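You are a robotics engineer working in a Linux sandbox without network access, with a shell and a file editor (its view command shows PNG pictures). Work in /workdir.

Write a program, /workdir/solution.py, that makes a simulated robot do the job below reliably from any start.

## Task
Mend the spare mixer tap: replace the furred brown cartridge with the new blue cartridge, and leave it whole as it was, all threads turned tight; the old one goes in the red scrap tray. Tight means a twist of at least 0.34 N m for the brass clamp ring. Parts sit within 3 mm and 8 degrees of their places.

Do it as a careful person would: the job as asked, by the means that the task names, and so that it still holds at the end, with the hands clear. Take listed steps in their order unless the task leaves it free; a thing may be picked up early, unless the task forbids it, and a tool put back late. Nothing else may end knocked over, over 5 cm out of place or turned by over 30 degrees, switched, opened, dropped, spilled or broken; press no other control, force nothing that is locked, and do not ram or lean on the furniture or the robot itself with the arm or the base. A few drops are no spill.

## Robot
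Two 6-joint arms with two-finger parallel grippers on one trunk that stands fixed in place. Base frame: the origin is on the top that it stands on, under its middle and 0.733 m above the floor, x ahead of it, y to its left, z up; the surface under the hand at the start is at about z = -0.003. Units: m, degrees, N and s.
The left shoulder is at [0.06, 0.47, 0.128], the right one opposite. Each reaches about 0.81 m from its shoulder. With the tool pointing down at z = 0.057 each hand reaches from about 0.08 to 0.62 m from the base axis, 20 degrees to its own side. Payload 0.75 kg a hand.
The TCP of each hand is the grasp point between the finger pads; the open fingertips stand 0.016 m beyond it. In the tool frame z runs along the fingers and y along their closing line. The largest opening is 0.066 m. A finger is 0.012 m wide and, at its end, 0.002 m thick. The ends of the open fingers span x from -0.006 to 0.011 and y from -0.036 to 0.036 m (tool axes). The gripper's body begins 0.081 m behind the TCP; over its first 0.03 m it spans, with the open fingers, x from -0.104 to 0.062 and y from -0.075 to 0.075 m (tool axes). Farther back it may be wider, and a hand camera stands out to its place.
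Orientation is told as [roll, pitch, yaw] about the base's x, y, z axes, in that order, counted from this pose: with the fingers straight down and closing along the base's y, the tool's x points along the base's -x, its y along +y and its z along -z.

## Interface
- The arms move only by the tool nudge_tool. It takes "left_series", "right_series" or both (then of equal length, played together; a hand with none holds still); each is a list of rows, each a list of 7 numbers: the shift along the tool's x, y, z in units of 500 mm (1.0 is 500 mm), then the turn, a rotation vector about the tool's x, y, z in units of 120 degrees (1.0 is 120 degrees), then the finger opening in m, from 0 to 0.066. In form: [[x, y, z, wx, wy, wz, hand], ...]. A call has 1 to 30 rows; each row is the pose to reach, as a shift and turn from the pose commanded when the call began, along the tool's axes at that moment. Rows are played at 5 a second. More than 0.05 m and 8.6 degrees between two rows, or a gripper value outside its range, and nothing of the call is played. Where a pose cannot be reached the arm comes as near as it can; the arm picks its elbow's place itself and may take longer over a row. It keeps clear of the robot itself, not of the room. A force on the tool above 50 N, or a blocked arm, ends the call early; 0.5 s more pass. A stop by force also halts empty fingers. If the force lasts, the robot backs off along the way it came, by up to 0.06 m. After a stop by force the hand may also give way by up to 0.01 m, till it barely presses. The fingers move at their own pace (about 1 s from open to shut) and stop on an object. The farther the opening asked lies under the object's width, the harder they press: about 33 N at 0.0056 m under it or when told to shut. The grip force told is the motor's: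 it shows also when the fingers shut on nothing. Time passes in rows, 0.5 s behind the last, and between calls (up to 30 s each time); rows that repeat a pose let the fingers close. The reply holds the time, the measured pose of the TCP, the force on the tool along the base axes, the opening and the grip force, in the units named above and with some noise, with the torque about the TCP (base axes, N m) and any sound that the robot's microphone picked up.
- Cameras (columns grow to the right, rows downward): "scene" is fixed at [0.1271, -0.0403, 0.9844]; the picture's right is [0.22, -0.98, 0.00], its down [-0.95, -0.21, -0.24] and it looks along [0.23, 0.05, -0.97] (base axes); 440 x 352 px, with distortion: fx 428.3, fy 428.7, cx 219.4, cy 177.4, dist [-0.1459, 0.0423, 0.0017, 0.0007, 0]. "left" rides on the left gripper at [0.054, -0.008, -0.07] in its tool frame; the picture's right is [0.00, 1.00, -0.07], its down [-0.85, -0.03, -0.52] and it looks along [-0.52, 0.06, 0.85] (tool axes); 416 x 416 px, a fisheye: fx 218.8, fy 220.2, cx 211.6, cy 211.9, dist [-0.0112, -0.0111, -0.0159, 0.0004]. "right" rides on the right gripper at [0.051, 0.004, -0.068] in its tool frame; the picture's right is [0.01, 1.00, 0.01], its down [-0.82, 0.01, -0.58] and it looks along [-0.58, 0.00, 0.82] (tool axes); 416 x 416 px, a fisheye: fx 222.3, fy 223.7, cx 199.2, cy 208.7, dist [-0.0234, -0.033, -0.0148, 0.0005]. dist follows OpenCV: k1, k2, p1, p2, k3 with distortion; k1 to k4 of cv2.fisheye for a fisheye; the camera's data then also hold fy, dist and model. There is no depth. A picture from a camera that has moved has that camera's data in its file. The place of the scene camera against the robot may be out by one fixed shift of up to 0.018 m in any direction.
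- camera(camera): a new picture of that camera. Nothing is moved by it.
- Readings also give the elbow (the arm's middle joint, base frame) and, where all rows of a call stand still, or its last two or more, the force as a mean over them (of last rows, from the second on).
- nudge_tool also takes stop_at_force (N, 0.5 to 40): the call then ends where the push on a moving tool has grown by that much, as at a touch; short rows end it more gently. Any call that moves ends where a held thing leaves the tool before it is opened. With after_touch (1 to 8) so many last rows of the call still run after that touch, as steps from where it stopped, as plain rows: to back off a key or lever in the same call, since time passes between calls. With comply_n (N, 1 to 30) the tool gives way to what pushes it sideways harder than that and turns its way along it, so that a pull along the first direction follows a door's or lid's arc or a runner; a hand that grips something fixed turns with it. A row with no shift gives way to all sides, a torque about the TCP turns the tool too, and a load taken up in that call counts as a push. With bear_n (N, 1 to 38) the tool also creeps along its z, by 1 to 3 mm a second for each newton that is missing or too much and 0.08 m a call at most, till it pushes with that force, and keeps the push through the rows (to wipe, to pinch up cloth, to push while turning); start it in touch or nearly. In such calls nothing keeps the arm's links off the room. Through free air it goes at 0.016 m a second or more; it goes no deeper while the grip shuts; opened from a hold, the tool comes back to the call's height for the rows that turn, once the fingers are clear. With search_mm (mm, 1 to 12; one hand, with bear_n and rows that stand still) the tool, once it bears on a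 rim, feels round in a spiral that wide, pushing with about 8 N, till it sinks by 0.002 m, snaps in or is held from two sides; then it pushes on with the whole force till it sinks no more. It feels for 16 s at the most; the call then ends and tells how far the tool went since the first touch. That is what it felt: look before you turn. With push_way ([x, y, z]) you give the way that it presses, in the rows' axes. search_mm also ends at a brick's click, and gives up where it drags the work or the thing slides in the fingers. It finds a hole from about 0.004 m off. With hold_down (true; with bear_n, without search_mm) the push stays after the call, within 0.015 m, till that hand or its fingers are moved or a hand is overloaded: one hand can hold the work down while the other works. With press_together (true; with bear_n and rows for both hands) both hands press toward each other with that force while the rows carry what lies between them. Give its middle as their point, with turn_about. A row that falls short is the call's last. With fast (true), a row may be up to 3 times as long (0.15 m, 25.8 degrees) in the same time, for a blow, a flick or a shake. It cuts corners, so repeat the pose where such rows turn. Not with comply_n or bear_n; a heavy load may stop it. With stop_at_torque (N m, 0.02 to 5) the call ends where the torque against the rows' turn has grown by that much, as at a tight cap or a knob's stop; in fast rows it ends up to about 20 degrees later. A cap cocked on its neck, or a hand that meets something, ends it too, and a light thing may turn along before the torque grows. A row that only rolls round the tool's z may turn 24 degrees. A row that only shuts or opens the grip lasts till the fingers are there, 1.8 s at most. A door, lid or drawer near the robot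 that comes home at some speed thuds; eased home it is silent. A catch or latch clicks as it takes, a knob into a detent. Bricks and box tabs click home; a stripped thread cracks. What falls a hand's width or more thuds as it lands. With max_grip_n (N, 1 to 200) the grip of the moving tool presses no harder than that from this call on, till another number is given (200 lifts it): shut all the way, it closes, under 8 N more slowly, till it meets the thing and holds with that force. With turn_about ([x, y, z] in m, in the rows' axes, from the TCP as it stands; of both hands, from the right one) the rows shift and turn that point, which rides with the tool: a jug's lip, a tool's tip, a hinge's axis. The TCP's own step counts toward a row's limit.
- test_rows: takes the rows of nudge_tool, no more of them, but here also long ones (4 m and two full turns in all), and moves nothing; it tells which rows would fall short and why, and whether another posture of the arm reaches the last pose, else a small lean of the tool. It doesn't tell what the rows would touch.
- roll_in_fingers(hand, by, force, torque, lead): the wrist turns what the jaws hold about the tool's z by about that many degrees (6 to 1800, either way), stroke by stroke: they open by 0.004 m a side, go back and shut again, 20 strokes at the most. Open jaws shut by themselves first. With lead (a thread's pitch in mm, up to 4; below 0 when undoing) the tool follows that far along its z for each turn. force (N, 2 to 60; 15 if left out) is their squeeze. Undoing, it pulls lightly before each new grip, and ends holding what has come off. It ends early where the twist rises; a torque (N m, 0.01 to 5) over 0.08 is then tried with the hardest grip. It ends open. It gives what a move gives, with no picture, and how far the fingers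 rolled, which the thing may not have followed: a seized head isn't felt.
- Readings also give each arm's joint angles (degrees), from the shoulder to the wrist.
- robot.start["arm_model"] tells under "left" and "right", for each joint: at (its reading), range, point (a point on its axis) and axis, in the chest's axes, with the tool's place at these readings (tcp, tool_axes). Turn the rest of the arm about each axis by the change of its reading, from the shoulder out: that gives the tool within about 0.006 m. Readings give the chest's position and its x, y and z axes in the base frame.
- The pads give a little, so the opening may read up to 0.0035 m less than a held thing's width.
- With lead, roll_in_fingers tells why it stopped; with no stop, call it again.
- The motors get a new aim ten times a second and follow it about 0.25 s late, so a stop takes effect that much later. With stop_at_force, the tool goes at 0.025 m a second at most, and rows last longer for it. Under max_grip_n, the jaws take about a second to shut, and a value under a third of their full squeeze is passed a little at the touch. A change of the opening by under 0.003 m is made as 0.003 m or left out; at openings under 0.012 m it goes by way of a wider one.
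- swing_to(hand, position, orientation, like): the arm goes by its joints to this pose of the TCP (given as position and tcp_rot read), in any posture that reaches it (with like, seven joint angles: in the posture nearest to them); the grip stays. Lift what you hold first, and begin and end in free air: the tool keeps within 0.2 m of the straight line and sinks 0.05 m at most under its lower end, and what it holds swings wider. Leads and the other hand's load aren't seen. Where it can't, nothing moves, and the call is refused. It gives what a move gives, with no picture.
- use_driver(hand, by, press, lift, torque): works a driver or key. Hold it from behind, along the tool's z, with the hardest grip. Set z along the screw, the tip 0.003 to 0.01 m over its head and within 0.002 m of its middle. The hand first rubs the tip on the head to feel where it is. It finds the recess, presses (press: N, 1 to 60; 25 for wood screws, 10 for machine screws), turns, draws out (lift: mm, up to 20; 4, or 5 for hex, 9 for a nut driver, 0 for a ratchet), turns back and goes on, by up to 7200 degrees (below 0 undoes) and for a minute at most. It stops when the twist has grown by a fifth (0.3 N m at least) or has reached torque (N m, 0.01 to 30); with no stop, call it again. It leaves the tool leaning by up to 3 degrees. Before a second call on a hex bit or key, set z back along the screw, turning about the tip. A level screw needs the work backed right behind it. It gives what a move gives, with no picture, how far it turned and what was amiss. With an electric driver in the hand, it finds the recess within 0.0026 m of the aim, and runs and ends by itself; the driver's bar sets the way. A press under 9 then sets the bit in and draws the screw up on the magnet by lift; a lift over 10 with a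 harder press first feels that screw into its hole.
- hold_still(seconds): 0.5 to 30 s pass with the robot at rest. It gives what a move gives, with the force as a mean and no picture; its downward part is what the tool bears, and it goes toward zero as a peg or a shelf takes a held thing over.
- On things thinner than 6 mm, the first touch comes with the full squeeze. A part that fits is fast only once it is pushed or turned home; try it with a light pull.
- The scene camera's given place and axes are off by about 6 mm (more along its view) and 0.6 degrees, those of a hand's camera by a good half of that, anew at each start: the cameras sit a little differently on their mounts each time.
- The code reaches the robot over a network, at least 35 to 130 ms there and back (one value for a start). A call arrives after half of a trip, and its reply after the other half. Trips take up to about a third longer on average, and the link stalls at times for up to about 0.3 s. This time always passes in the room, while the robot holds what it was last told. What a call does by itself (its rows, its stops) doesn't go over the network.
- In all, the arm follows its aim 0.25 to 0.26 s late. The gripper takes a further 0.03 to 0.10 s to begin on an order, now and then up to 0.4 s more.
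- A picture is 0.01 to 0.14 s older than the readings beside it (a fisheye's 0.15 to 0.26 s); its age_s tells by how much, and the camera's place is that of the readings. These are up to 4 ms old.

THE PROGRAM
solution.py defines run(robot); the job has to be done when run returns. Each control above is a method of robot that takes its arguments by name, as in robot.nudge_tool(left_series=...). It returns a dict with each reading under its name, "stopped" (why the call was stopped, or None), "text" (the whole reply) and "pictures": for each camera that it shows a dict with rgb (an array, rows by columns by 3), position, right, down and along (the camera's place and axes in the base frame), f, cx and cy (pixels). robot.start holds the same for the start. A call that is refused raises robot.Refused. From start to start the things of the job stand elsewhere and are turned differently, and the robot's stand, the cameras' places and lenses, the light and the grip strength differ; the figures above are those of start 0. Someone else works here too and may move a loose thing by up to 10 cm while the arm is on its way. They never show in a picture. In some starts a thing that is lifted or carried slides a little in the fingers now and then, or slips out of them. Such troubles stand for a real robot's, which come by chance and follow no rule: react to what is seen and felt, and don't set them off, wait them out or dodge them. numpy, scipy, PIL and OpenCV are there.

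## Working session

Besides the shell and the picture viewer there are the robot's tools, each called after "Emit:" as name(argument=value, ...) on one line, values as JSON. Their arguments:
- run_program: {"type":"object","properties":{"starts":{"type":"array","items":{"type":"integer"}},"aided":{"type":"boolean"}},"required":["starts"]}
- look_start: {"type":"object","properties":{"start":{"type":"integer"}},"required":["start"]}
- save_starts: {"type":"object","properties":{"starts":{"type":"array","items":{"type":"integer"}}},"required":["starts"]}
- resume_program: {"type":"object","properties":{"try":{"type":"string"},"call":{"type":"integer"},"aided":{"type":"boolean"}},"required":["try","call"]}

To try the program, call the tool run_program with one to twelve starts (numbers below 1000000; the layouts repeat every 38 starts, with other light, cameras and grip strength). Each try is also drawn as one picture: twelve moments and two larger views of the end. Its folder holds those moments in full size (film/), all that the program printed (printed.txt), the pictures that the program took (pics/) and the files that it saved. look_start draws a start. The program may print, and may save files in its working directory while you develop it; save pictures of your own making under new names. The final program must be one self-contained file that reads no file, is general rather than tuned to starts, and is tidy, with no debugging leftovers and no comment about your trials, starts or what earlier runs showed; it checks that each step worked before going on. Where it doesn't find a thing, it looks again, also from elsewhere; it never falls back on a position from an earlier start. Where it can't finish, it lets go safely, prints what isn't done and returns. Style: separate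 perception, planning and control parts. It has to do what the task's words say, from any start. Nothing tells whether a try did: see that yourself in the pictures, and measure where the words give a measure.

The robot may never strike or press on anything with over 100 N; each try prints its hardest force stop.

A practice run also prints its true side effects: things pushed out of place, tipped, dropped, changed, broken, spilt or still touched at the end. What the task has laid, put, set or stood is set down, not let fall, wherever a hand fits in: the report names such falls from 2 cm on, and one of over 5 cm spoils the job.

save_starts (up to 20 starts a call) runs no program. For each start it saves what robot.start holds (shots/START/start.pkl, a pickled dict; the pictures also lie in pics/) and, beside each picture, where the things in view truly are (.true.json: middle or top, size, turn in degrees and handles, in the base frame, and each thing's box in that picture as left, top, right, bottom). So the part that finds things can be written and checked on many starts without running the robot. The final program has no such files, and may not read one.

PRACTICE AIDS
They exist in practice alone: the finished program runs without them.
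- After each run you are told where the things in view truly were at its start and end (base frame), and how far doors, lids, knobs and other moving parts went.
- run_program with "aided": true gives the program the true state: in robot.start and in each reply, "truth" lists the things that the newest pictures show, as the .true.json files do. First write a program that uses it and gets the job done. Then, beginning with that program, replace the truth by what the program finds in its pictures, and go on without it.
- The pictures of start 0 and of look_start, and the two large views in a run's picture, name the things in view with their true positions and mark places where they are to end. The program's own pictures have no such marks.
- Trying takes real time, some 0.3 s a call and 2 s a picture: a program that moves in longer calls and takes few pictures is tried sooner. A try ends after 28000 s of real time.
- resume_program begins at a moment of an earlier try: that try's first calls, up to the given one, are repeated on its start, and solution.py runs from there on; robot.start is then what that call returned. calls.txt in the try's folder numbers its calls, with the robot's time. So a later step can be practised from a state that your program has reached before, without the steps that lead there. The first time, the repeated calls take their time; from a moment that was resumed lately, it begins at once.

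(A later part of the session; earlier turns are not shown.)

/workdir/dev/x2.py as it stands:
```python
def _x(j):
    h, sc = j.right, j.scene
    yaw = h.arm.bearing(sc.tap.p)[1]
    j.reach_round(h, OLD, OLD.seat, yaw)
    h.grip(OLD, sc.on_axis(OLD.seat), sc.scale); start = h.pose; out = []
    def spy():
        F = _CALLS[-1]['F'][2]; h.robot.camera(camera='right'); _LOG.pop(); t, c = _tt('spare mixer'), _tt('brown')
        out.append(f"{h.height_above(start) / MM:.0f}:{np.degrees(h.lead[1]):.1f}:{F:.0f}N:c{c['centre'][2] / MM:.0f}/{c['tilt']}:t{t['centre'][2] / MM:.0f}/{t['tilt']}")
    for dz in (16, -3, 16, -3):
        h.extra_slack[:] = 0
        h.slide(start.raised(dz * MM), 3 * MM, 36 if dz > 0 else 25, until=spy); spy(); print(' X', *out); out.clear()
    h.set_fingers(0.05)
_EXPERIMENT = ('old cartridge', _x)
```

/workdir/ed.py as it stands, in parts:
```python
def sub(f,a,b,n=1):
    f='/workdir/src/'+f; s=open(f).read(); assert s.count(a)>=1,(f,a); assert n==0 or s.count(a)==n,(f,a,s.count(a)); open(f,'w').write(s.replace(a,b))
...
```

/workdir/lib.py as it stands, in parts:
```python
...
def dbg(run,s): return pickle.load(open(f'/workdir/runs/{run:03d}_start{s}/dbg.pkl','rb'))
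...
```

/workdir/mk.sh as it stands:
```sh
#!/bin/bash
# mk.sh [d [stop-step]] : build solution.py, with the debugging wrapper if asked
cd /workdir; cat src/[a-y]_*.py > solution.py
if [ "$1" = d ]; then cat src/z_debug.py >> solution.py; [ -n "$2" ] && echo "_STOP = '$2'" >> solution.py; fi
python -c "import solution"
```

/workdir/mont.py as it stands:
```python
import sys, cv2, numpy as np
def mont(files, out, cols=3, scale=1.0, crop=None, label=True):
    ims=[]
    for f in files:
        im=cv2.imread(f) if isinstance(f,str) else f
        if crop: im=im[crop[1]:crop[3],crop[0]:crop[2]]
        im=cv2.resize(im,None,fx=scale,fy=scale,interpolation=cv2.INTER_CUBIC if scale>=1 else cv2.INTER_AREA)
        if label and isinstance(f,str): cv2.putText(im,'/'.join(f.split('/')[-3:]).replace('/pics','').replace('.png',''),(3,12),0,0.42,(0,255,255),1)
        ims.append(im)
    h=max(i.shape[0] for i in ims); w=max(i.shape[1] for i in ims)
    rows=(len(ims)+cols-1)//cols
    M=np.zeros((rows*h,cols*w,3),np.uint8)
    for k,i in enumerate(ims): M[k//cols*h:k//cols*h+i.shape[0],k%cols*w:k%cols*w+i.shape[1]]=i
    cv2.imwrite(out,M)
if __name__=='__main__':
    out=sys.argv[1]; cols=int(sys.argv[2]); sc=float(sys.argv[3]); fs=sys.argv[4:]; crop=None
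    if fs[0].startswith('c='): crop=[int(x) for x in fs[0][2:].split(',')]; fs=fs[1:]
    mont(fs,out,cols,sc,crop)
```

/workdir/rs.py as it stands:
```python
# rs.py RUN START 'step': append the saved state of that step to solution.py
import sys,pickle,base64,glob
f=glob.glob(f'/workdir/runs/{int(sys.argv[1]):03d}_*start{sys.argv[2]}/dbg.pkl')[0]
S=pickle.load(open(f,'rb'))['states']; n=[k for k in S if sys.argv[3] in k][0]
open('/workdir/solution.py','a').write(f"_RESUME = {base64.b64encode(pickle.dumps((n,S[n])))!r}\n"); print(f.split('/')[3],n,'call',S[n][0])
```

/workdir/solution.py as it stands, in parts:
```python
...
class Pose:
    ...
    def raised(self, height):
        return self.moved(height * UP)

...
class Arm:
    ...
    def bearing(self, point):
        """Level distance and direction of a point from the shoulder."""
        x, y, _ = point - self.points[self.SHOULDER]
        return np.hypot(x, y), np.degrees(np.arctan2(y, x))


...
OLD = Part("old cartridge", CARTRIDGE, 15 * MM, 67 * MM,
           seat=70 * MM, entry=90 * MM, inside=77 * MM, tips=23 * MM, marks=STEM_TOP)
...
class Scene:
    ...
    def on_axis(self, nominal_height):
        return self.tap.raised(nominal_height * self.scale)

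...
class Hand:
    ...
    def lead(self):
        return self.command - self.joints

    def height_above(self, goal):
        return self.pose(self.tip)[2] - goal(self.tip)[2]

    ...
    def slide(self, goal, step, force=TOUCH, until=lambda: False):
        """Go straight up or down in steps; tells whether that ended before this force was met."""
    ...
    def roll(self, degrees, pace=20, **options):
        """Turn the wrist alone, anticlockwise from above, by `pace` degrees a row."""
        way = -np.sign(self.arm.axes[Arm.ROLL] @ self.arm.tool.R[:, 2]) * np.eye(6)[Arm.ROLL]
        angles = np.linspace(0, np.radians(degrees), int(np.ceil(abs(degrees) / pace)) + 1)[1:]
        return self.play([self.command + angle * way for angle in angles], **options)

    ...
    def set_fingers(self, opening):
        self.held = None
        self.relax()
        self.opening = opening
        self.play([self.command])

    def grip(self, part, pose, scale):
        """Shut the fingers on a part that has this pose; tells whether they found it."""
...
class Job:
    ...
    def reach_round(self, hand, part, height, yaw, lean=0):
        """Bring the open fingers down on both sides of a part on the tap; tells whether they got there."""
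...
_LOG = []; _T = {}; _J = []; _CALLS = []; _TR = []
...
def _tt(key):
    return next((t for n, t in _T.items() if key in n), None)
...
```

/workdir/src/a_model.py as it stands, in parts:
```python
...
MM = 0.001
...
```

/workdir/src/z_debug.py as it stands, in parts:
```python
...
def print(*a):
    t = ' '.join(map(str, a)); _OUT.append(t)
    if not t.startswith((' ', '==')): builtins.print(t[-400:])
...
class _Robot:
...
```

```bash
cd /workdir && cat src/z_debug.py && cat lib.py ed.py
```

```text
# ---------------- debugging wrapper (not in the final program)
import pickle, time, copy, traceback
np.set_printoptions(precision=1, suppress=True, linewidth=220)
import builtins
_OUT = []
def print(*a):
    t = ' '.join(map(str, a)); _OUT.append(t)
    if not t.startswith((' ', '==')): builtins.print(t[-400:])
_LOG = []; _T = {}; _J = []; _CALLS = []; _TR = []
_KEY = {'old cartridge': 'brown', 'new cartridge': 'new blue', 'cartridge in the bore': 'new blue', 'clamp ring': 'ring', 'cover': 'cover', 'lever': 'lever'}
def _pp(P): return None if P is None else (P.R, P.p)
def _snap(sc):
    return sc and dict(tap=_pp(sc.tap), scale=sc.scale, board=_pp(sc.board), board_sides=sc.board_sides, tray=_pp(sc.tray), tray_sides=sc.tray_sides,
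                       fitted=[p.name for p in sc.fitted], loose={p.name: _pp(q) for p, q in sc.loose.items()})
def _tt(key):
    return next((t for n, t in _T.items() if key in n), None)
def _ttap():
    t = _tt('spare mixer')
    if not t: return None, None
    s = sum(t['size']) / 0.42
    return upright([*t['centre'][:2], t['foot_top_z'][0]], t['yaw'] + 90) @ Pose(p=[0.03023 * s, 0, 0]), s
def _true_rel(part):
    tap, s = _ttap(); t = _tt(_KEY[part.name])
    if not (tap and t): return ''
    P = upright([*t['centre'][:2], t['centre'][2] - t['size'][2] / 2], t['yaw'] + 90)
    if part is LEVER: P = P @ Pose(p=[0.03135 * s, 0, 0])
    P = tap.inverse @ P
    return f'TRUE {P.p / s / MM} y{P.yaw:.0f} t{t["tilt"]}'
def _rel(P):
    sc = _J[0].scene; P = sc.tap.inverse @ P
    return f'{P.p / sc.scale / MM} y{P.yaw:.1f} t{P.tilt:.1f}'
class _Robot:
    def __init__(s, r): s.r = r; s.start = r.start; s.Refused = r.Refused; s.n = 0; s.t = 0
    def __getattr__(s, name):
        def call(**kw):
            rep = getattr(s.r, name)(**kw); s.n += 1; s.t = rep.get('time', s.t)
            if name == 'camera':
                _T.clear(); _T.update({t['name']: t for t in rep.get('truth') or [] if 'centre' in t})
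                _LOG.append(dict(side=kw['camera'], pic=rep['pictures'][kw['camera']], truth=dict(_T), call=s.n))
            else:
                s.last = rep
                if rep.get('heard') or rep['stopped']: print(f'      !! call {s.n} t={s.t}', rep.get('heard') or '', rep['stopped'] or '')
            return rep
        return call
def _wrap(owner, name, after=None, before=None):
    f = getattr(owner, name) if owner else globals()[name]
    def g(*a, **k):
        c = before(*a, **k) if before else None
        r = f(*a, **k)
        if after: after(r, c, *a, **k)
        return r
    if owner: setattr(owner, name, g)
    else: globals()[name] = g
def _b_pic(r, c, h):
    _LOG[-1].update(joints=h.joints, tool=_pp(h.pose), mount=_pp(h.mount), width=h.width, held=h.held and h.held.name, in_hand=_pp(h.in_hand), scene=_snap(_J[0].scene))
_wrap(Hand, 'picture', _b_pic)
_wrap(Hand, 'read', lambda r, c, h, rep: hasattr(h, 'command') and _CALLS.append(dict(n=h.robot.n, side=h.side, q=h.joints, c=h.command, p=h.pose.p, tip=h.pose(h.tip), F=rep[h.side + '_contact_force'], T=rep[h.side + '_ft_torque'], w=h.width, held=h.held and h.held.name)))
_wrap(None, 'adjust', lambda r, c, *a, **k: _TR.append(f'{r[1]}/{r[0]}'))
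_wrap(None, 'measure_held', lambda r, c, *a, **k: _TR.append(f'held {r[1]:.2f} d{(r[0].p - a[4].p) / MM}'))
def _a_look(v, c, j, h, *a, **k):
    g = c[0].gap(h.pose); t = c[1].gap(j.scene.tap); _LOG[-1].update(after=_pp(v.pose), scene_after=_snap(j.scene), in_hand_after=_pp(h.in_hand))
    print(f'   look#{len(_LOG) - 1} c{h.robot.n} {h.side[0]} d{g[:3] / MM}{np.degrees(g[3:])} tap{t[:2] / MM}{np.degrees(t[5]):.1f}', *_TR,
          f'| {_rel(h.part_pose)} {_true_rel(h.held)}' if h.held else '')
_wrap(Job, 'look', _a_look, lambda j, h, *a, **k: (_TR.clear(), h.pose, j.scene.tap)[1:])
_wrap(None, 'find_standing', lambda r, c, sc, v, p: print('   standing', p.name, r and _rel(r), _true_rel(p), *_SH), lambda *a: _SH.clear())
_SH = []
_wrap(None, 'fit_outline', lambda r, c, *a, **k: _SH.append(f'{r[1]:.2f}'))
def _a_tray(r, c, sc, v):
    tap, s = _ttap(); t = _tt('tray')
    print('   tray', r and (_rel(r[0]), r[1][:2] / MM), tap and t and tap.inverse(t['centre']) / s / MM)
_wrap(None, 'find_tray', _a_tray)
def _a_slide(r, c, h, goal, *a, **k):
    C = _CALLS[c:]; sc = _J[0].scene; dz = - sc.level
    print(f'   slide c{h.robot.n} {r} n{len(C)} r{h.arm.bearing(goal.p)[0]:.2f} to {(goal(h.tip)[2] + dz) / sc.scale / MM:.0f} xs{np.degrees(h.extra_slack)} dev{max([flat_length(x["tip"] - goal(h.tip)) for x in C] + [0]) / MM:.1f} el{np.degrees(C[-1]["q"][2] - _CALLS[c - 1]["q"][2]) if C else 0:.1f}:',
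          *[f'{(x["tip"][2] + dz) / sc.scale / MM:.1f}/{np.degrees(x["c"] - x["q"])[1]:.1f}' for x in C[-(5 if r else 10):]], f'F{C[-1]["F"]}' if C else '')
_wrap(Hand, 'slide', _a_slide, lambda *a, **k: len(_CALLS))
_wrap(Hand, 'settle', lambda r, c, h, g, tol: len(_CALLS) - c > 5 and print(f'   settle n{len(_CALLS) - c} {(g(h.tip) - h.pose(h.tip))[:2] / MM}'), lambda *a, **k: len(_CALLS))
_wrap(Hand, 'grip', lambda r, c, h, p, pose, s: print(f'   grip {p.name} {r} w{h.width / MM:.1f} ratio {h.width / 2 / p.radius / (_ttap()[1] or s):.3f} {h.in_hand and h.in_hand.p / MM}', _true_rel(p)))
_wrap(Hand, 'roll', lambda r, c, h, d, *a, **k: h.held and print(f'   roll {d:.0f} {r} yaw {h.pose.yaw:.1f} T{h.twist} z{h.pose.p[2] / MM:.1f} lead{np.degrees(h.lead)}'))
_wrap(Job, 'inspect', lambda r, c, j, h, p, *a: print('   inspect', p.name, r and f'dz{r.p[2] / MM:.1f} y{r.yaw:.1f}', *_SH, _true_rel(p)), lambda *a: _SH.clear())
def _a_survey(sc, c, shots):
    tap, s = _ttap()
    print('   survey', sc.tap.p / MM, round(sc.tap.yaw, 1), f'scale {sc.scale:.4f}', sc.board_sides / MM, tap and f'TRUE {tap.p / MM} {tap.yaw:.0f} {s:.4f} ratio {sc.scale / s:.4f}', len(shots))
    for a in dict.fromkeys(x[1] for x in shots): print('     errors', np.degrees(a.errors[:6]), a.errors[6:] / MM)
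    print('     resid', np.array([np.linalg.norm(v.pose.gap(a.true_pose(q) @ m)[:3]) / MM for v, a, q, m in shots]))
_wrap(None, 'survey', _a_survey)
_steps = Job.steps
_STATES = {}; _RESUME = None; _EXPERIMENT = None
_PARTS = {p.name: p for p in (OLD, NEW, SUNK, RING, COVER, LEVER)}
import io, base64
def _dump(j):
    def plain(o):
        if isinstance(o, Part): return ('@part', o.name)
        if isinstance(o, _Robot): return ('@robot',)
        if isinstance(o, Hand) and o.side in seen: return ('@hand', o.side)
        if isinstance(o, Hand): seen.add(o.side)
        if type(o).__name__ in ('Job', 'Hand', 'Arm', 'Scene', 'Pose'): return ('@obj', type(o).__name__, {k: plain(v) for k, v in vars(o).items()})
        if isinstance(o, dict): return ('@dict', [(plain(k), plain(v)) for k, v in o.items()])
        if isinstance(o, (list, tuple)): return ('@list', [plain(v) for v in o])
        return copy.deepcopy(o)
    seen = set(); return plain(j)
def _load(o, robot, hands):
    if not isinstance(o, tuple): return o
    if o[0] == '@part': return _PARTS[o[1]]
    if o[0] == '@robot': return robot
    if o[0] == '@hand': return hands[o[1]]
    if o[0] == '@dict': return {_load(k, robot, hands): _load(v, robot, hands) for k, v in o[1]}
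    if o[0] == '@list': return [_load(v, robot, hands) for v in o[1]]
    x = hands[o[2]['side']] if o[1] == 'Hand' else _J[0] if o[1] == 'Job' else Scene(None) if o[1] == 'Scene' else object.__new__(globals()[o[1]])
    vars(x).update({k: _load(v, robot, hands) for k, v in o[2].items()}); return x
def _named(j):
    _J.append(j); steps = _steps(j)
    def mk(n, f):
        def g():
            _STATES[n] = (j.left.robot.n, _dump(j))
            print(f'== {n} (call {j.left.robot.n}, t {j.left.robot.t}, cpu {time.process_time():.0f})')
            if _EXPERIMENT and _EXPERIMENT[0] in n: _EXPERIMENT[1](j); raise SystemExit
            f()
            if _STOP and _STOP in n: raise SystemExit
        return n, g
    if _RESUME:
        name, (j.left.robot.n, state) = pickle.loads(base64.b64decode(_RESUME))
        _load(state, j.left.robot, dict(left=j.left, right=j.right)); steps = steps[[n for n, f in steps].index(name):]
    return [mk(n, f) for n, f in steps]
Job.steps = _named
def _halt(j):
    h = j.active; h.held = None; h.set_fingers(FULL_OPENING); j.rise(h)
    for a in (0.05, -0.05): h.move(viewpoint(h.arm, j.scene.tap.p + [0, 0.05 * h.outward, 0], 0.24, a)); j.look(h)
    r = h.robot.r.camera(camera='scene'); _T.update({t['name']: t for t in r.get('truth') or [] if 'centre' in t})
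_read = Hand.read
def _rd(h, rep):
    part = getattr(h, 'held', None)
    try: _read(h, rep)
    except Dropped:
        where = _rel(h.part_pose)
        if _HALT: _halt(_J[0])
        print('DROP', part.name, 'at', where, _true_rel(part) if _HALT else '')
        raise SystemExit if _HALT else Dropped(part.name + ' dropped')
Hand.read = _rd
_HALT = False
_run = run
_STOP = None
def run(robot):
    r = _Robot(robot)
    try: _run(r)
    except SystemExit: pass
    except Exception: print(traceback.format_exc())
    finally:
        pickle.dump(dict(log=_LOG, calls=_CALLS, states=_STATES, start={k: v for k, v in robot.start.items()}), open('dbg.pkl', 'wb'))
        print('END calls', r.n, 'pics', len(_LOG), 't', r.t); open('dbg.txt', 'w').write('\n'.join(_OUT) + '\n')
import glob,pickle,json,sys,time
for _f in sorted(glob.glob('/workdir/src/[a-y]_*.py')): exec(compile(open(_f).read(),_f,'exec'))
sys.path.insert(0,'/workdir')
from mont import mont
np.set_printoptions(precision=2,suppress=True,linewidth=200)
def shot(s):
    d=pickle.load(open(f'/workdir/shots/{s}/start.pkl','rb')); T={}
    for c in ['scene','left','right']:
        for t in json.load(open(f'/workdir/shots/{s}/pics/000_{c}.true.json'))['things']:
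            if 'centre' in t: T[t['name']]=t
    return d,T
def true_tap(T):
    t=T['spare mixer tap']; s=sum(t['size'])/0.42; return upright([*t['centre'][:2],t['foot_top_z'][0]],t['yaw']+90)@Pose(p=[0.03023*s,0,0]),s
def canvas(v,K=2): return cv2.resize(v.rgb[...,::-1].astype(np.uint8),None,fx=K,fy=K,interpolation=cv2.INTER_CUBIC)
def dots(im,uv,K=2,col=(0,0,255),r=1):
    for p in np.reshape(uv,(-1,2)): cv2.circle(im,tuple(np.round((np.clip(p,-99,999)+0.5)*K-0.5).astype(int)),r,col,-1)
    return im
def label(im,t): cv2.putText(im,str(t),(3,14),0,0.5,(0,255,255),1); return im
_logs={}
def logged(run,i):
    if run not in _logs: _logs[run]=pickle.load(open(f'/workdir/runs/{run:03d}_start0/log.pkl','rb'))
    e=_logs[run][i]; v=View(e['pic']); tool=Pose(*e['tool']); v.pose=tool@Pose(*e['cam']); return v,tool,e
def overlay(v,part,sc,pose,size=400,txt='',pad=12):
    uv=v.project(np.vstack([pose(p*sc) for p in part.pieces])); c=(uv.min(0)+uv.max(0))/2; h=(uv.max(0)-uv.min(0)).max()/2+pad; K=size/2/h
    im=cv2.warpAffine(v.rgb[...,::-1].astype(np.uint8),np.array([[K,0,size/2-K*c[0]],[0,K,size/2-K*c[1]]]),(size,size),flags=cv2.INTER_CUBIC)
    for p in v.project(outline(v,part,sc,pose)[0]): cv2.circle(im,tuple(np.round((p-c)*K+size/2).astype(int)),1,(255,0,255),-1)
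    return label(im,txt)
PARTS={p.name:p for p in (OLD,NEW,SUNK,RING,COVER,LEVER)}
def dbg(run,s): return pickle.load(open(f'/workdir/runs/{run:03d}_start{s}/dbg.pkl','rb'))
def unsnap(d):
    P=lambda x: x and Pose(*x)
    return Scene(P(d['tap']),d['scale'],P(d['board']),d['board_sides'],P(d['tray']),d['tray_sides'],[PARTS[n] for n in d['fitted']],{PARTS[n]:P(p) for n,p in d['loose'].items()})
def eview(e,after=False):
    v=View(e['pic']); tool=Pose(*e['tool']); v.pose=tool@Pose(*e['mount']); v.hidden|=v.cover([tool(p) for p in finger_pieces(e['width']+2*MM)],0)
    if after and 'after' in e: v.pose=Pose(*e['after'])
    return v
def sub(f,a,b,n=1):
    f='/workdir/src/'+f; s=open(f).read(); assert s.count(a)>=1,(f,a); assert n==0 or s.count(a)==n,(f,a,s.count(a)); open(f,'w').write(s.replace(a,b))
def between(f,a,b,new):
    f='/workdir/src/'+f; s=open(f).read(); i=s.index(a); j=s.index(b,i+1) if b else len(s); open(f,'w').write(s[:i]+new+s[j:])
```

Emit:
resume_program(try="030_start30", call=361, aided=true)

```text
start 30: the program ran to its end; ended at 390 s after 0 calls; force stops 0; side effects: none; picture: runs/031_start30/film.png
truly, at the start (base frame, m): new blue cartridge middle [0.433, 0.104, 0.037], turned 73.0 degrees; chrome cover middle [0.342, -0.128, 0.102], turned -103.0 degrees; tap lever middle [0.311, -0.12, 0.143], turned -103.0 degrees; red scrap tray top [0.331, -0.321, 0.007], turned 65.0 degrees; blue pyjama top middle [0.454, 0.452, 0.029], its own corners (two of the hem, then the upper outer ends) [[0.449, 0.373, -0.001], [0.45, 0.445, -0.001], [0.558, 0.488, -0.002], [0.371, 0.407, -0.002]], the middle of its top edge [0.488, 0.532, 0.002], 21% lying open; pyjama basket middle [0.463, 0.447, 0.036], turned -7.0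 degrees; red scrap tray middle [0.331, -0.321, 0.014], turned 65.0 degrees; spare mixer tap middle [0.312, -0.121, 0.049], turned -103.0 degrees; mixer tap leaflet middle [0.608, -0.168, 0.131], turned -96.0 degrees; mixer work board middle [0.315, -0.093, -0.002], turned -97.0 degrees
truly, at the end (base frame, m): new blue cartridge middle [0.433, 0.104, 0.037], turned 73.0 degrees; brass clamp ring middle [0.266, 0.036, 0.015], turned 68.0 degrees; chrome cover middle [0.199, -0.023, 0.021], turned -129.0 degrees; tap lever middle [0.207, -0.251, 0.019], turned -90.0 degrees; furred brown cartridge middle [0.342, -0.128, 0.11], turned -103.0 degrees; red scrap tray top [0.331, -0.321, 0.007], turned 65.0 degrees; mixer work board middle [0.315, -0.093, -0.002], turned -97.0 degrees; spare mixer tap middle [0.312, -0.121, 0.049], turned -103.0 degrees; blue pyjama top middle [0.454, 0.452, 0.029], its own corners (two of the hem, then the upper outer ends) [[0.449, 0.373, -0.001], [0.45, 0.445, -0.001], [0.558, 0.488, -0.002], [0.371, 0.407, -0.002]], the middle of its top edge [0.488, 0.532, 0.002], 21% lying open; pyjama basket middle [0.463, 0.447, 0.036], turned -7.0 degrees; red scrap tray middle [0.331, -0.321, 0.014], turned 65.0 degrees; mixer tap leaflet middle [0.608, -0.168, 0.131], turned -96.0 degrees
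  File "solution.py", line 1130, in __init__
    self.left, self.right = self.hands = Hand(robot, "left"), Hand(robot, "right")
                                         ~~~~^^^^^^^^^^^^^^^
  File "solution.py", line 941, in __init__
    self.mount = self.pose.inverse @ View(robot.start["pictures"][side]).read
                                          ~~~~~~~~~~~~~~~~~~~~~~~^^^^^^
KeyError: 'left'

END calls 0 pics 0 t 0
```

```bash
cd /workdir && python - <<'E'
from ed import *
sub('z_debug.py',"    r = _Robot(robot)\n","    r = _Robot(robot)\n    if _RESUME: r.start = dict(robot.start, pictures={s: robot.camera(camera=s)['pictures'][s] for s in ('left', 'right')})\n")
E
./mk.sh d && cat dev/x2.py >> solution.py && python rs.py 30 30 'old cartridge'
```

```text
030_start30 put the old cartridge in the tray call 361
```

Emit:
resume_program(try="030_start30", call=361, aided=true)

```text
start 30: the program ran to its end; ended at 452 s after 113 calls; force stops 0; side effects: none; picture: runs/032_start30/film.png
truly, at the start (base frame, m): new blue cartridge middle [0.433, 0.104, 0.037], turned 73.0 degrees; chrome cover middle [0.342, -0.128, 0.102], turned -103.0 degrees; tap lever middle [0.311, -0.12, 0.143], turned -103.0 degrees; red scrap tray top [0.331, -0.321, 0.007], turned 65.0 degrees; blue pyjama top middle [0.454, 0.452, 0.029], its own corners (two of the hem, then the upper outer ends) [[0.449, 0.373, -0.001], [0.45, 0.445, -0.001], [0.558, 0.488, -0.002], [0.371, 0.407, -0.002]], the middle of its top edge [0.488, 0.532, 0.002], 21% lying open; pyjama basket middle [0.463, 0.447, 0.036], turned -7.0 degrees; red scrap tray middle [0.331, -0.321, 0.014], turned 65.0 degrees; spare mixer tap middle [0.312, -0.121, 0.049], turned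 -103.0 degrees; mixer tap leaflet middle [0.608, -0.168, 0.131], turned -96.0 degrees; mixer work board middle [0.315, -0.093, -0.002], turned -97.0 degrees
truly, at the end (base frame, m): new blue cartridge middle [0.433, 0.104, 0.037], turned 73.0 degrees; brass clamp ring middle [0.266, 0.036, 0.015], turned 68.0 degrees; chrome cover middle [0.199, -0.023, 0.021], turned -129.0 degrees; tap lever middle [0.207, -0.251, 0.019], turned -90.0 degrees; furred brown cartridge middle [0.343, -0.127, 0.121], turned -104.0 degrees; spare mixer tap middle [0.313, -0.12, 0.049], turned -102.0 degrees; mixer work board middle [0.315, -0.094, -0.002], turned -97.0 degrees; red scrap tray middle [0.331, -0.322, 0.014], turned 65.0 degrees; mixer tap leaflet middle [0.608, -0.168, 0.131], turned -96.0 degrees; blue pyjama top middle [0.454, 0.452, 0.029], its own corners (two of the hem, then the upper outer ends) [[0.449, 0.373, -0.001], [0.45, 0.445, -0.001], [0.558, 0.488, -0.002], [0.371, 0.407, -0.002]], the middle of its top edge [0.488, 0.532, 0.002], 21% lying open; pyjama basket middle [0.463, 0.447, 0.036], turned -7.0 degrees
END calls 472 pics 3 t 452.2
```

```bash
cd /workdir && cat runs/032*/dbg.txt | cut -c1-900
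```

```text
== put the old cartridge in the tray (call 361, t 0, cpu 0)
   look#0 c367 r d[-0.4 -0.9 -0.2][-0.2  0.   0. ] tap[0.3 0.2]-0.1 [125  50]/[130  60] 
   slide c375 True n6 r0.45 to 143 xs[-0.3  0.2] dev1.0 el0.2: 158.5/0.0 153.1/-0.1 149.0/0.0 144.0/-0.0 142.0/-0.1 F[-2.4, -3.1, 2.3]
   look#1 c377 r d[0.1 0.3 0.1][-0.  0. -0.] tap[-0. -0.]0.0 [116  48]/[122  56] 
   slide c388 True n11 r0.45 to 93 xs[-0.3  0.2] dev0.8 el-0.0: 110.8/0.0 106.3/0.1 100.2/-0.1 96.8/0.1 91.5/-0.1 F[-2.5, -2.7, 3.6]
   look#2 c390 r d[ 0.4  0.2 -1.2][-0.1  0.1  0.1] tap[-0.  0.]-0.0 [97 36]/[101  38] 
   grip old cartridge False w37.9 ratio 1.220 [-1.1 -0.4 20.5] TRUE [-0.5 -0.1 70. ] y-0 t0
   slide c414 False n11 r0.45 to 106 xs[0. 0.] dev4.2 el-1.6: 91.7/-2.6 91.7/-3.0 91.7/-3.4 91.7/-3.8 91.8/-4.2 92.1/-4.6 92.5/-5.0 93.7/-5.4 95.2/-5.8 99.3/-6.1 F[-0.2, -0.8, -36.0]
 X 0:-1.3:2N:c110/0:t49/0 -0:-2.4:-6N:c110/0:t49/0 1:-2.6:-0N:c110/0:t49/0 1:-3.0:-3N:c110/0:t49/0 1:-3.4:-7N:c110/0:t49/0 1:-3.8:-8N:c110/0:t49/0 1:-4.2:-14N:c110/0:t49/0 2:-4.6:-26N:c110/0:t49/0 2:-5.0:-30N:c111/0:t49/0 3:-5.4:-34N:c112/0:t49/0 5:-5.8:-32N:c113/0:t49/0 9:-6.1:-36N:c118/1:t49/0
   slide c431 False n8 r0.45 to 88 xs[0. 0.] dev4.2 el-0.6: 99.2/-0.1 99.1/0.2 99.1/0.5 99.0/0.8 99.0/1.1 98.8/1.5 98.6/1.9 98.5/2.3 F[5.2, 1.9, 19.0]
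 X 9:-6.1:-36N:c118/1:t49/0 9:-0.1:3N:c118/1:t49/0 9:0.2:-1N:c118/1:t49/0 9:0.5:2N:c118/1:t49/0 9:0.8:7N:c117/0:t49/0 9:1.1:11N:c117/0:t49/0 9:1.5:12N:c117/0:t49/0 9:1.9:14N:c117/0:t49/0 8:2.3:19N:c117/0:t49/0
   slide c452 False n10 r0.45 to 106 xs[0. 0.] dev2.9 el-1.1: 98.8/-2.4 98.8/-2.8 99.1/-3.2 99.3/-3.6 99.4/-4.0 99.8/-4.3 99.8/-4.8 99.9/-5.1 101.2/-5.5 104.1/-5.9 F[0.2, -2.2, -30.1]
 X 8:2.3:19N:c117/0:t49/0 9:-2.4:-13N:c117/0:t49/0 9:-2.8:-16N:c117/0:t49/0 9:-3.2:-18N:c117/0:t49/0 9:-3.6:-27N:c118/0:t49/0 9:-4.0:-24N:c118/0:t49/0 10:-4.3:-30N:c118/0:t50/0 10:-4.8:-32N:c118/0:t50/0 10:-5.1:-29N:c118/0:t49/0 11:-5.5:-30N:c120/0:t49/0 14:-5.9:-30N:c123/0:t49/0
   slide c469 False n8 r0.45 to 88 xs[0. 0.] dev2.5 el-0.2: 104.0/-0.0 103.9/0.3 103.9/0.7 103.8/1.0 102.9/1.3 102.9/1.7 102.4/2.0 102.1/2.4 F[4.6, 2.7, 22.4]
 X 14:-5.9:-30N:c123/0:t49/0 14:-0.0:9N:c123/0:t49/0 14:0.3:2N:c123/0:t49/0 14:0.7:8N:c123/0:t49/0 14:1.0:9N:c122/0:t49/0 13:1.3:13N:c122/0:t49/0 13:1.7:17N:c122/0:t49/0 12:2.0:16N:c121/0:t49/0 12:2.4:22N:c121/0:t49/0
END calls 472 pics 3 t 452.2
```

```bash
cd /workdir && python - <<'E'
from lib import *
d=dbg(32,30)
for c in d['calls'][-48:]:
    print(c['n'], np.round(c['tip']/MM,1), 'lead',np.round(np.degrees(c['c']-c['q']),1), 'F',c['F'],'T',c['T'], round(c['w']/MM,1))
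E
ls runs/032_start30 runs/032_start30/pics | head -30
```

```text
383 [ 342.2 -129.8  118.9] lead [-0.1 -0.2 -0.4  0.1  0.2 -0.3] F [-5.3, -5.3, -0.8] T [0.19, -0.29, -0.02] 65.8
384 [ 342.2 -129.8  116. ] lead [-0.1  0.  -0.3 -0.1  0.1 -0.3] F [0.0, 0.6, 5.6] T [-0.15, 0.2, -0.02] 65.8
385 [ 343.  -130.6  111.4] lead [-0.1  0.1 -0.2  0.   0.1 -0.1] F [1.3, 0.3, 5.2] T [-0.07, 0.16, -0.04] 65.8
386 [ 342.9 -131.1  105. ] lead [-0.1 -0.1 -0.3  0.2  0.1  0. ] F [-3.7, -3.3, 3.1] T [-0.02, 0.08, -0.01] 65.8
387 [ 342.5 -130.1  101.5] lead [-0.1  0.1 -0.3  0.   0.1  0.1] F [-0.6, -0.3, 4.1] T [-0.12, 0.09, 0.09] 65.8
388 [ 342.3 -130.2   96. ] lead [-0.1 -0.1 -0.2  0.   0.1 -0.1] F [-2.5, -2.7, 3.6] T [0.07, -0.04, -0.02] 65.8
389 [ 342.2 -130.4   95.4] lead [-0.1 -0.2 -0.2  0.   0.1 -0.1] F [-2.8, -2.8, 1.9] T [0.13, -0.09, 0.02] 65.8
391 [ 342.5 -129.9   94.8] lead [-0.  -1.3 -0.4 -0.1  0.1  0.1] F [4.1, 4.1, -0.2] T [-0.14, 0.21, -0.02] 65.8
392 [ 342.8 -130.2   94.8] lead [-0.  -1.3 -0.4  0.   0.1  0.1] F [5.6, 5.5, 1.6] T [-0.2, 0.28, 0.02] 37.9
394 [ 342.8 -130.1   94.8] lead [-0.  -2.4 -0.3  0.   0.1  0.3] F [4.4, 5.2, -6.0] T [0.25, -0.23, 0.02] 37.9
396 [ 342.7 -130.3   96.1] lead [-0.  -2.6 -0.5  0.   0.1  0.4] F [6.9, 6.6, -0.3] T [-0.07, 0.11, 0.05] 29.5
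398 [ 342.7 -130.2   96.1] lead [-0.  -3.  -0.6  0.   0.1  0.4] F [7.7, 7.6, -2.9] T [0.32, 0.13, 0.11] 29.5
400 [ 342.6 -130.2   96.1] lead [-0.1 -3.4 -0.9  0.   0.1  0.5] F [5.6, 6.6, -6.7] T [0.15, 0.08, 0.08] 29.5
402 [ 342.6 -130.2   96.1] lead [-0.1 -3.8 -1.2  0.   0.1  0.5] F [9.2, 10.2, -7.8] T [-0.15, 0.28, 0.09] 29.5
404 [ 342.6 -130.2   96.2] lead [-0.1 -4.2 -1.4  0.   0.1  0.6] F [5.7, 6.6, -14.5] T [-0.08, 0.1, 0.12] 29.5
406 [ 342.6 -130.2   96.5] lead [-0.1 -4.6 -1.6  0.   0.1  0.5] F [-5.3, -5.1, -26.0] T [0.4, -0.23, 0.02] 29.5
408 [ 342.8 -130.    96.9] lead [-0.1 -5.  -1.7  0.  -0.1  0.5] F [-2.1, -0.9, -30.5] T [0.35, 0.03, 0.02] 29.5
410 [ 343.1 -129.8   98.2] lead [-0.1 -5.4 -2.1  0.  -0.1  0.3] F [-4.2, -5.2, -34.1] T [0.34, -0.01, -0.07] 29.5
412 [ 343.7 -129.    99.8] lead [-0.1 -5.8 -2.1  0.  -0.2  0.1] F [2.2, 1.6, -31.5] T [-0.25, 0.38, 0.08] 29.5
414 [ 345.8 -127.3  104. ] lead [-0.2 -6.1 -1.9  0.3 -0.2 -0.1] F [-0.2, -0.8, -36.0] T [0.32, 0.01, -0.05] 29.5
417 [ 346.1 -127.7  103.9] lead [-0.1 -0.1 -0.3  0.3  0.4 -0.2] F [-0.9, 0.5, 2.6] T [-0.18, -0.32, -0.03] 29.5
419 [ 346.1 -127.7  103.8] lead [-0.   0.2 -0.2  0.4  1.  -0.4] F [-4.1, -5.7, -0.7] T [0.56, -0.62, -0.15] 29.5
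421 [ 346.  -127.8  103.8] lead [ 0.   0.5  0.1  0.5  1.4 -0.4] F [-0.5, -0.7, 2.2] T [0.52, -0.74, -0.1] 29.5
423 [ 346.  -127.9  103.7] lead [ 0.1  0.8  0.3  0.4  1.6 -0.4] F [2.5, 2.1, 6.7] T [0.32, -0.84, -0.09] 29.5
425 [ 345.9 -128.   103.7] lead [ 0.3  1.1  0.4  0.3  1.6 -0.4] F [6.0, 5.9, 11.3] T [0.46, -0.63, 0.0] 29.5
427 [ 345.9 -128.   103.5] lead [ 0.4  1.5  0.5  0.3  1.8 -0.4] F [2.2, 0.8, 12.2] T [0.56, -0.64, -0.02] 29.5
429 [ 345.6 -128.4  103.4] lead [ 0.4  1.9  0.8  0.4  1.5 -0.2] F [3.5, 0.6, 13.5] T [0.57, -0.62, -0.06] 29.5
431 [ 345.6 -128.5  103.3] lead [ 0.5  2.3  1.   0.5  1.6 -0.1] F [5.2, 1.9, 19.0] T [0.42, -0.71, 0.0] 29.5
434 [ 345.3 -128.6  103.6] lead [ 0.5 -2.4 -0.3  0.6  1.5 -0. ] F [8.6, 4.4, -13.3] T [0.63, -0.59, -0.05] 29.5
436 [ 345.  -129.   103.6] lead [ 0.5 -2.8 -0.5  0.7  1.5  0. ] F [7.9, 4.9, -16.2] T [0.52, -0.64, -0.03] 29.5
438 [ 344.  -129.7  103.8] lead [ 0.6 -3.2 -0.6  0.8  1.  -0. ] F [9.3, 5.3, -18.1] T [0.43, -0.56, -0.05] 29.5
440 [ 342.1 -131.4  104.1] lead [ 0.6 -3.6 -1.   0.7  0.4 -0.3] F [0.1, -4.7, -26.6] T [0.48, -0.51, -0.11] 29.5
442 [ 342.1 -131.4  104.2] lead [ 0.6 -4.  -1.2  0.7  0.2 -0.5] F [1.9, -3.6, -24.2] T [0.23, -0.37, -0.12] 29.5
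444 [ 341.7 -131.3  104.5] lead [ 0.6 -4.3 -1.5  0.6 -0.1 -0.6] F [-3.8, -10.4, -30.2] T [0.25, -0.35, -0.12] 29.5
446 [ 341.8 -131.1  104.5] lead [ 0.6 -4.8 -1.7  0.6 -0.4 -0.7] F [-3.8, -8.9, -31.5] T [-0.06, 0.0, -0.1] 29.5
448 [ 342.1 -130.3  104.7] lead [ 0.5 -5.1 -2.   0.6 -0.3 -0.5] F [1.2, -4.8, -29.4] T [-0.22, 0.46, -0.06] 29.5
450 [ 342.8 -129.5  106. ] lead [ 0.5 -5.5 -2.   0.5 -0.4 -0.2] F [-0.9, -5.2, -29.9] T [-0.02, -0.17, -0.02] 29.5
452 [ 343.7 -127.7  109.1] lead [ 0.4 -5.9 -1.8  0.5 -0.7  0.1] F [0.2, -2.2, -30.1] T [0.08, -0.05, -0.02] 29.5
455 [ 343.9 -127.9  109. ] lead [ 0.4 -0.  -0.4  0.4 -0.2  0.3] F [2.0, -0.4, 9.0] T [-0.43, 0.33, 0.02] 29.5
457 [ 344.  -128.   108.9] lead [ 0.4  0.3 -0.1  0.4  0.1  0.5] F [-8.5, -13.4, 2.0] T [0.3, -0.41, 0.06] 29.5
459 [ 344.  -128.   108.9] lead [ 0.3  0.7 -0.   0.4  0.5  0.6] F [-1.5, -6.0, 8.1] T [0.26, -0.16, 0.2] 29.5
461 [ 343.9 -128.1  108.7] lead [0.2 1.  0.3 0.5 0.9 0.6] F [-2.2, -5.7, 9.2] T [0.37, -0.61, 0.18] 29.5
463 [ 343.3 -128.7  107.8] lead [0.2 1.3 0.5 0.5 1.  0.1] F [4.4, 2.1, 12.8] T [0.37, -0.61, 0.05] 29.5
465 [ 343.2 -128.8  107.8] lead [ 0.2  1.7  0.6  0.3  1.2 -0.2] F [2.4, 2.4, 16.7] T [0.3, -0.64, -0.13] 29.5
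467 [ 343.3 -129.1  107.3] lead [ 0.3  2.   0.9  0.2  1.1 -0.4] F [-2.6, -4.3, 16.5] T [0.59, -0.63, -0.05] 29.5
469 [ 343.3 -129.2  107. ] lead [ 0.3  2.4  1.2  0.2  1.  -0.5] F [4.6, 2.7, 22.4] T [0.27, -0.34, -0.13] 29.5
471 [ 343.1 -129.   107. ] lead [-0.  -1.2 -0.4 -0.1  0.   0.1] F [-4.0, -3.9, -3.9] T [0.24, -0.45, -0.03] 29.5
472 [ 343.2 -129.1  107. ] lead [-0.1 -1.2 -0.4  0.   0.   0.1] F [1.8, 2.9, 0.1] T [-0.17, 0.25, -0.01] 49.6
runs/032_start30:
calls.txt
dbg.pkl
dbg.txt
film
film.png
pics
printed.txt
solution.py

runs/032_start30/pics:
404_left.json
404_left.png
405_right.json
405_right.png
411_right.json
411_right.png
421_right.json
421_right.png
435_right.json
435_right.png
438_right.json
438_right.png
440_right.json
440_right.png
442_right.json
442_right.png
444_right.json
444_right.png
446_right.json
```

```bash
cd /workdir && cat dev/x1.py; cat > dev/x3.py <<'E'
def _x(j):
    h, sc = j.right, j.scene
    OLD.tips = 26 * MM
    yaw = h.arm.bearing(sc.tap.p)[1]
    j.reach_round(h, OLD, OLD.seat, yaw)
    out = []
    def spy(tag=''):
        F = _CALLS[-1]['F'][2]; h.robot.camera(camera='right'); _LOG.pop(); t, c = _tt('spare mixer'), _tt('brown')
        out.append(f"{tag}{h.height_above(start) / MM:.0f}:{np.degrees(h.lead[1]):.1f}:{F:.0f}N:T{h.twist}:c{c['centre'][2] / MM:.0f}/{c['tilt']}/{c['yaw']:.0f}:t{t['centre'][2] / MM:.0f}")
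    start = h.pose
    for dz in (4, 8):
        h.grip(OLD, sc.on_axis(OLD.seat), sc.scale); h.extra_slack[:] = 0
        h.slide(start.raised(dz * MM), 2 * MM, 45, until=spy); h.set_fingers(0.05); spy('OPEN '); print(' X', *out); out.clear()
    h.grip(OLD, sc.on_axis(OLD.seat), sc.scale)
    for k in range(6): h.roll(4); spy()
    h.set_fingers(0.05); spy('OPEN '); print(' X', *out); out.clear()
    h.grip(OLD, sc.on_axis(OLD.seat), sc.scale)
    for k in range(8):
        h.slide(start.raised(30 * MM), 2 * MM, 6); spy(); h.roll(12 * (-1) ** k); spy('R')
        if h.height_above(start) > 14 * MM: break
    h.set_fingers(0.05); spy('OPEN '); print(' X', *out); out.clear()
    print(' X', _tt('brown'))
_EXPERIMENT = ('old cartridge', _x)
E
./mk.sh d && cat dev/x3.py >> solution.py && python rs.py 30 30 'old cartridge'
```

```text
def _x(j):
    h, sc = j.right, j.scene
    yaw = h.arm.bearing(sc.tap.p)[1]
    j.reach_round(h, OLD, OLD.seat, yaw)
    def trial(tx, ty, dx, dy, N, up=0):
        g = grasp_pose(sc, OLD, sc.on_axis(OLD.seat + up * MM).p, yaw) @ Pose(p=PAD_MIDDLE) @ Pose(turn('xy', [tx, ty]), [dx * MM, dy * MM, 0]) @ Pose(p=-PAD_MIDDLE)
        h.move(g.raised(8 * MM)); h.move(h.over(g, 3 * MM)); h.slide(g, 2 * MM); h.settle(g, 0.4 * MM)
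        e = g.inverse @ h.pose
        h.opening = 0.0; h.relax(); h.play([h.command] * 8, max_grip_n=N); h.grip(OLD, sc.on_axis(OLD.seat), sc.scale)
        c = len(_CALLS); z = h.pose.p[2]; h.extra_slack[:] = 0
        ok = h.slide(h.pose.raised(12 * MM), 2 * MM, 14)
        C = _CALLS[c:]; j.look(h); t1 = _true_rel(OLD)
        h.set_fingers(0.05); j.look(h)
        print(' X', tx, ty, dx, dy, N, up, np.degrees(rotvec(e.R))[:2], ok, *[f"{(x['p'][2] - z) / MM:.0f}/{-np.degrees(x['c'] - x['q'])[1]:.1f}" for x in C], t1, '>', _true_rel(OLD))
    for a in [(0, 0, 0, 0, 200), (0, 0, 0, 0, 5), (1.5, 0, 0, 0, 200), (-1.5, 0, 0, 0, 200), (0, 1.5, 0, 0, 200), (0, -1.5, 0, 0, 200), (0, 0, 0, 1.5, 200), (0, 0, 0, -1.5, 200),
              (3, 0, 0, 0, 200), (-3, 0, 0, 0, 200), (3, 0, 0, 0, 5), (-3, 0, 0, 0, 5), (0, 0, 0, 0, 200), (0, 0, 0, 0, 10)]:
        trial(*a)
_EXPERIMENT = ('old cartridge', _x)
030_start30 put the old cartridge in the tray call 361
```

Emit:
resume_program(try="030_start30", call=361, aided=true)

```text
start 30: the program ran to its end; ended at 495 s after 176 calls; force stops 0; side effects: none; picture: runs/033_start30/film.png
truly, at the start (base frame, m): new blue cartridge middle [0.433, 0.104, 0.037], turned 73.0 degrees; chrome cover middle [0.342, -0.128, 0.102], turned -103.0 degrees; tap lever middle [0.311, -0.12, 0.143], turned -103.0 degrees; red scrap tray top [0.331, -0.321, 0.007], turned 65.0 degrees; blue pyjama top middle [0.454, 0.452, 0.029], its own corners (two of the hem, then the upper outer ends) [[0.449, 0.373, -0.001], [0.45, 0.445, -0.001], [0.558, 0.488, -0.002], [0.371, 0.407, -0.002]], the middle of its top edge [0.488, 0.532, 0.002], 21% lying open; pyjama basket middle [0.463, 0.447, 0.036], turned -7.0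 degrees; red scrap tray middle [0.331, -0.321, 0.014], turned 65.0 degrees; spare mixer tap middle [0.312, -0.121, 0.049], turned -103.0 degrees; mixer tap leaflet middle [0.608, -0.168, 0.131], turned -96.0 degrees; mixer work board middle [0.315, -0.093, -0.002], turned -97.0 degrees
truly, at the end (base frame, m): new blue cartridge middle [0.433, 0.104, 0.037], turned 73.0 degrees; brass clamp ring middle [0.266, 0.036, 0.015], turned 68.0 degrees; chrome cover middle [0.199, -0.023, 0.021], turned -129.0 degrees; tap lever middle [0.207, -0.251, 0.019], turned -90.0 degrees; furred brown cartridge middle [0.342, -0.127, 0.12], turned -115.0 degrees; red scrap tray top [0.331, -0.321, 0.007], turned 65.0 degrees; spare mixer tap middle [0.312, -0.121, 0.049], turned -103.0 degrees; mixer work board middle [0.315, -0.093, -0.002], turned -97.0 degrees; red scrap tray middle [0.331, -0.321, 0.014], turned 65.0 degrees; mixer tap leaflet middle [0.608, -0.168, 0.131], turned -96.0 degrees; blue pyjama top middle [0.454, 0.452, 0.029], its own corners (two of the hem, then the upper outer ends) [[0.449, 0.373, -0.001], [0.45, 0.445, -0.001], [0.558, 0.488, -0.002], [0.371, 0.407, -0.002]], the middle of its top edge [0.488, 0.532, 0.002], 21% lying open; pyjama basket middle [0.463, 0.447, 0.036], turned -7.0 degrees
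END calls 535 pics 3 t 494.6
```

```bash
cd /workdir && grep -h '^ X\|grip\|!!' runs/033*/dbg.txt | cut -c1-1200
```

```text
   grip old cartridge True w29.5 ratio 0.949 [ 1.8 -0.  41.7] TRUE [-0.5 -0.1 70. ] y-0 t0
 X -0:-1.4:1N:T0.03:c110/0/-103:t49 -0:-2.3:-8N:T0.02:c110/0/-103:t49 0:-2.5:-6N:T0.01:c110/0/-103:t49 0:-2.8:-10N:T0.02:c110/0/-103:t49 0:-3.0:-12N:T0.03:c110/0/-103:t49 0:-3.3:-13N:T0.02:c110/0/-103:t49 0:-3.5:-21N:T0.04:c110/0/-103:t49 0:-3.8:-19N:T0.05:c110/0/-103:t49 0:-4.1:-23N:T0.05:c110/0/-103:t49 0:-4.3:-28N:T0.06:c110/0/-103:t49 0:-4.6:-31N:T0.08:c110/0/-103:t49 0:-4.8:-32N:T0.04:c110/0/-103:t49 2:-5.1:-28N:T0.06:c112/0/-103:t49 3:-5.3:-35N:T0.06:c113/0/-103:t49 OPEN 5:-1.2:-2N:T0.01:c115/0/-103:t49
   grip old cartridge True w29.5 ratio 0.949 [ 4.7  0.  46.6] TRUE [ 0.3  0.6 74.8] y-1 t0
 X 5:-1.3:-0N:T0.04:c115/0/-103:t49 5:-2.3:-5N:T0.02:c115/0/-103:t49 5:-2.5:-8N:T0.03:c115/0/-103:t49 5:-2.7:-16N:T0.04:c115/0/-103:t49 5:-3.0:-15N:T0.08:c115/0/-104:t49 5:-3.2:-19N:T0.03:c115/0/-104:t49 5:-3.5:-18N:T0.1:c115/0/-104:t49 5:-3.7:-18N:T0.06:c115/0/-104:t49 6:-4.0:-25N:T0.2:c115/0/-104:t50 6:-4.3:-25N:T0.16:c116/0/-104:t50 7:-4.5:-21N:T0.05:c116/0/-103:t50 7:-4.7:-26N:T0.04:c116/0/-103:t50 OPEN 7:-1.3:-5N:T0.02:c117/0/-103:t49
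   grip old cartridge True w29.5 ratio 0.949 [ 1.5  0.  48.6] TRUE [ 0.2  1.1 76.8] y-0 t0
 X 7:-1.2:-0N:T0.44:c117/0/-101:t49 7:-1.2:-1N:T0.45:c117/0/-97:t49 7:-1.2:-1N:T0.51:c117/0/-93:t49 7:-1.2:0N:T0.41:c117/0/-89:t49 7:-1.2:-0N:T0.45:c117/0/-85:t49 7:-1.2:-1N:T0.44:c117/0/-81:t49 OPEN 7:-1.2:-2N:T0.0:c117/0/-81:t49
   grip old cartridge True w29.5 ratio 0.949 [ 1.3  0.  48.6] TRUE [ 0.5  0.1 76.8] y22 t0
 X 7:-3.0:-10N:T0.28:c117/0/-103:t49 R7:-2.9:-8N:T0.45:c117/0/-94:t49 7:-2.8:-11N:T0.4:c117/0/-103:t49 R8:-2.8:-6N:T0.43:c117/0/-114:t49 8:-3.1:-9N:T0.42:c117/0/-104:t49 R8:-3.0:-8N:T0.51:c118/0/-93:t49 8:-3.0:-10N:T0.4:c118/0/-103:t49 R9:-3.0:-11N:T0.43:c118/0/-115:t49 8:-2.8:-8N:T0.44:c118/0/-104:t49 R9:-2.7:-7N:T0.35:c118/0/-92:t49 9:-3.0:-12N:T0.25:c118/0/-103:t49 R9:-2.9:-10N:T0.33:c119/0/-115:t49 9:-2.8:-6N:T0.31:c119/0/-104:t49 R10:-2.8:-7N:T0.25:c120/0/-92:t49 10:-3.0:-7N:T0.26:c120/0/-104:t49 R10:-3.0:-10N:T0.28:c120/0/-115:t49 OPEN 10:-1.2:-4N:T0.01:c120/0/-115:t49
 X {'name': 'furred brown cartridge', 'centre': [0.342, -0.127, 0.12], 'size': [0.031, 0.031, 0.069], 'yaw': -115.0, 'tilt': 0, 'foot_top_z': [0.085, 0.155]}
```

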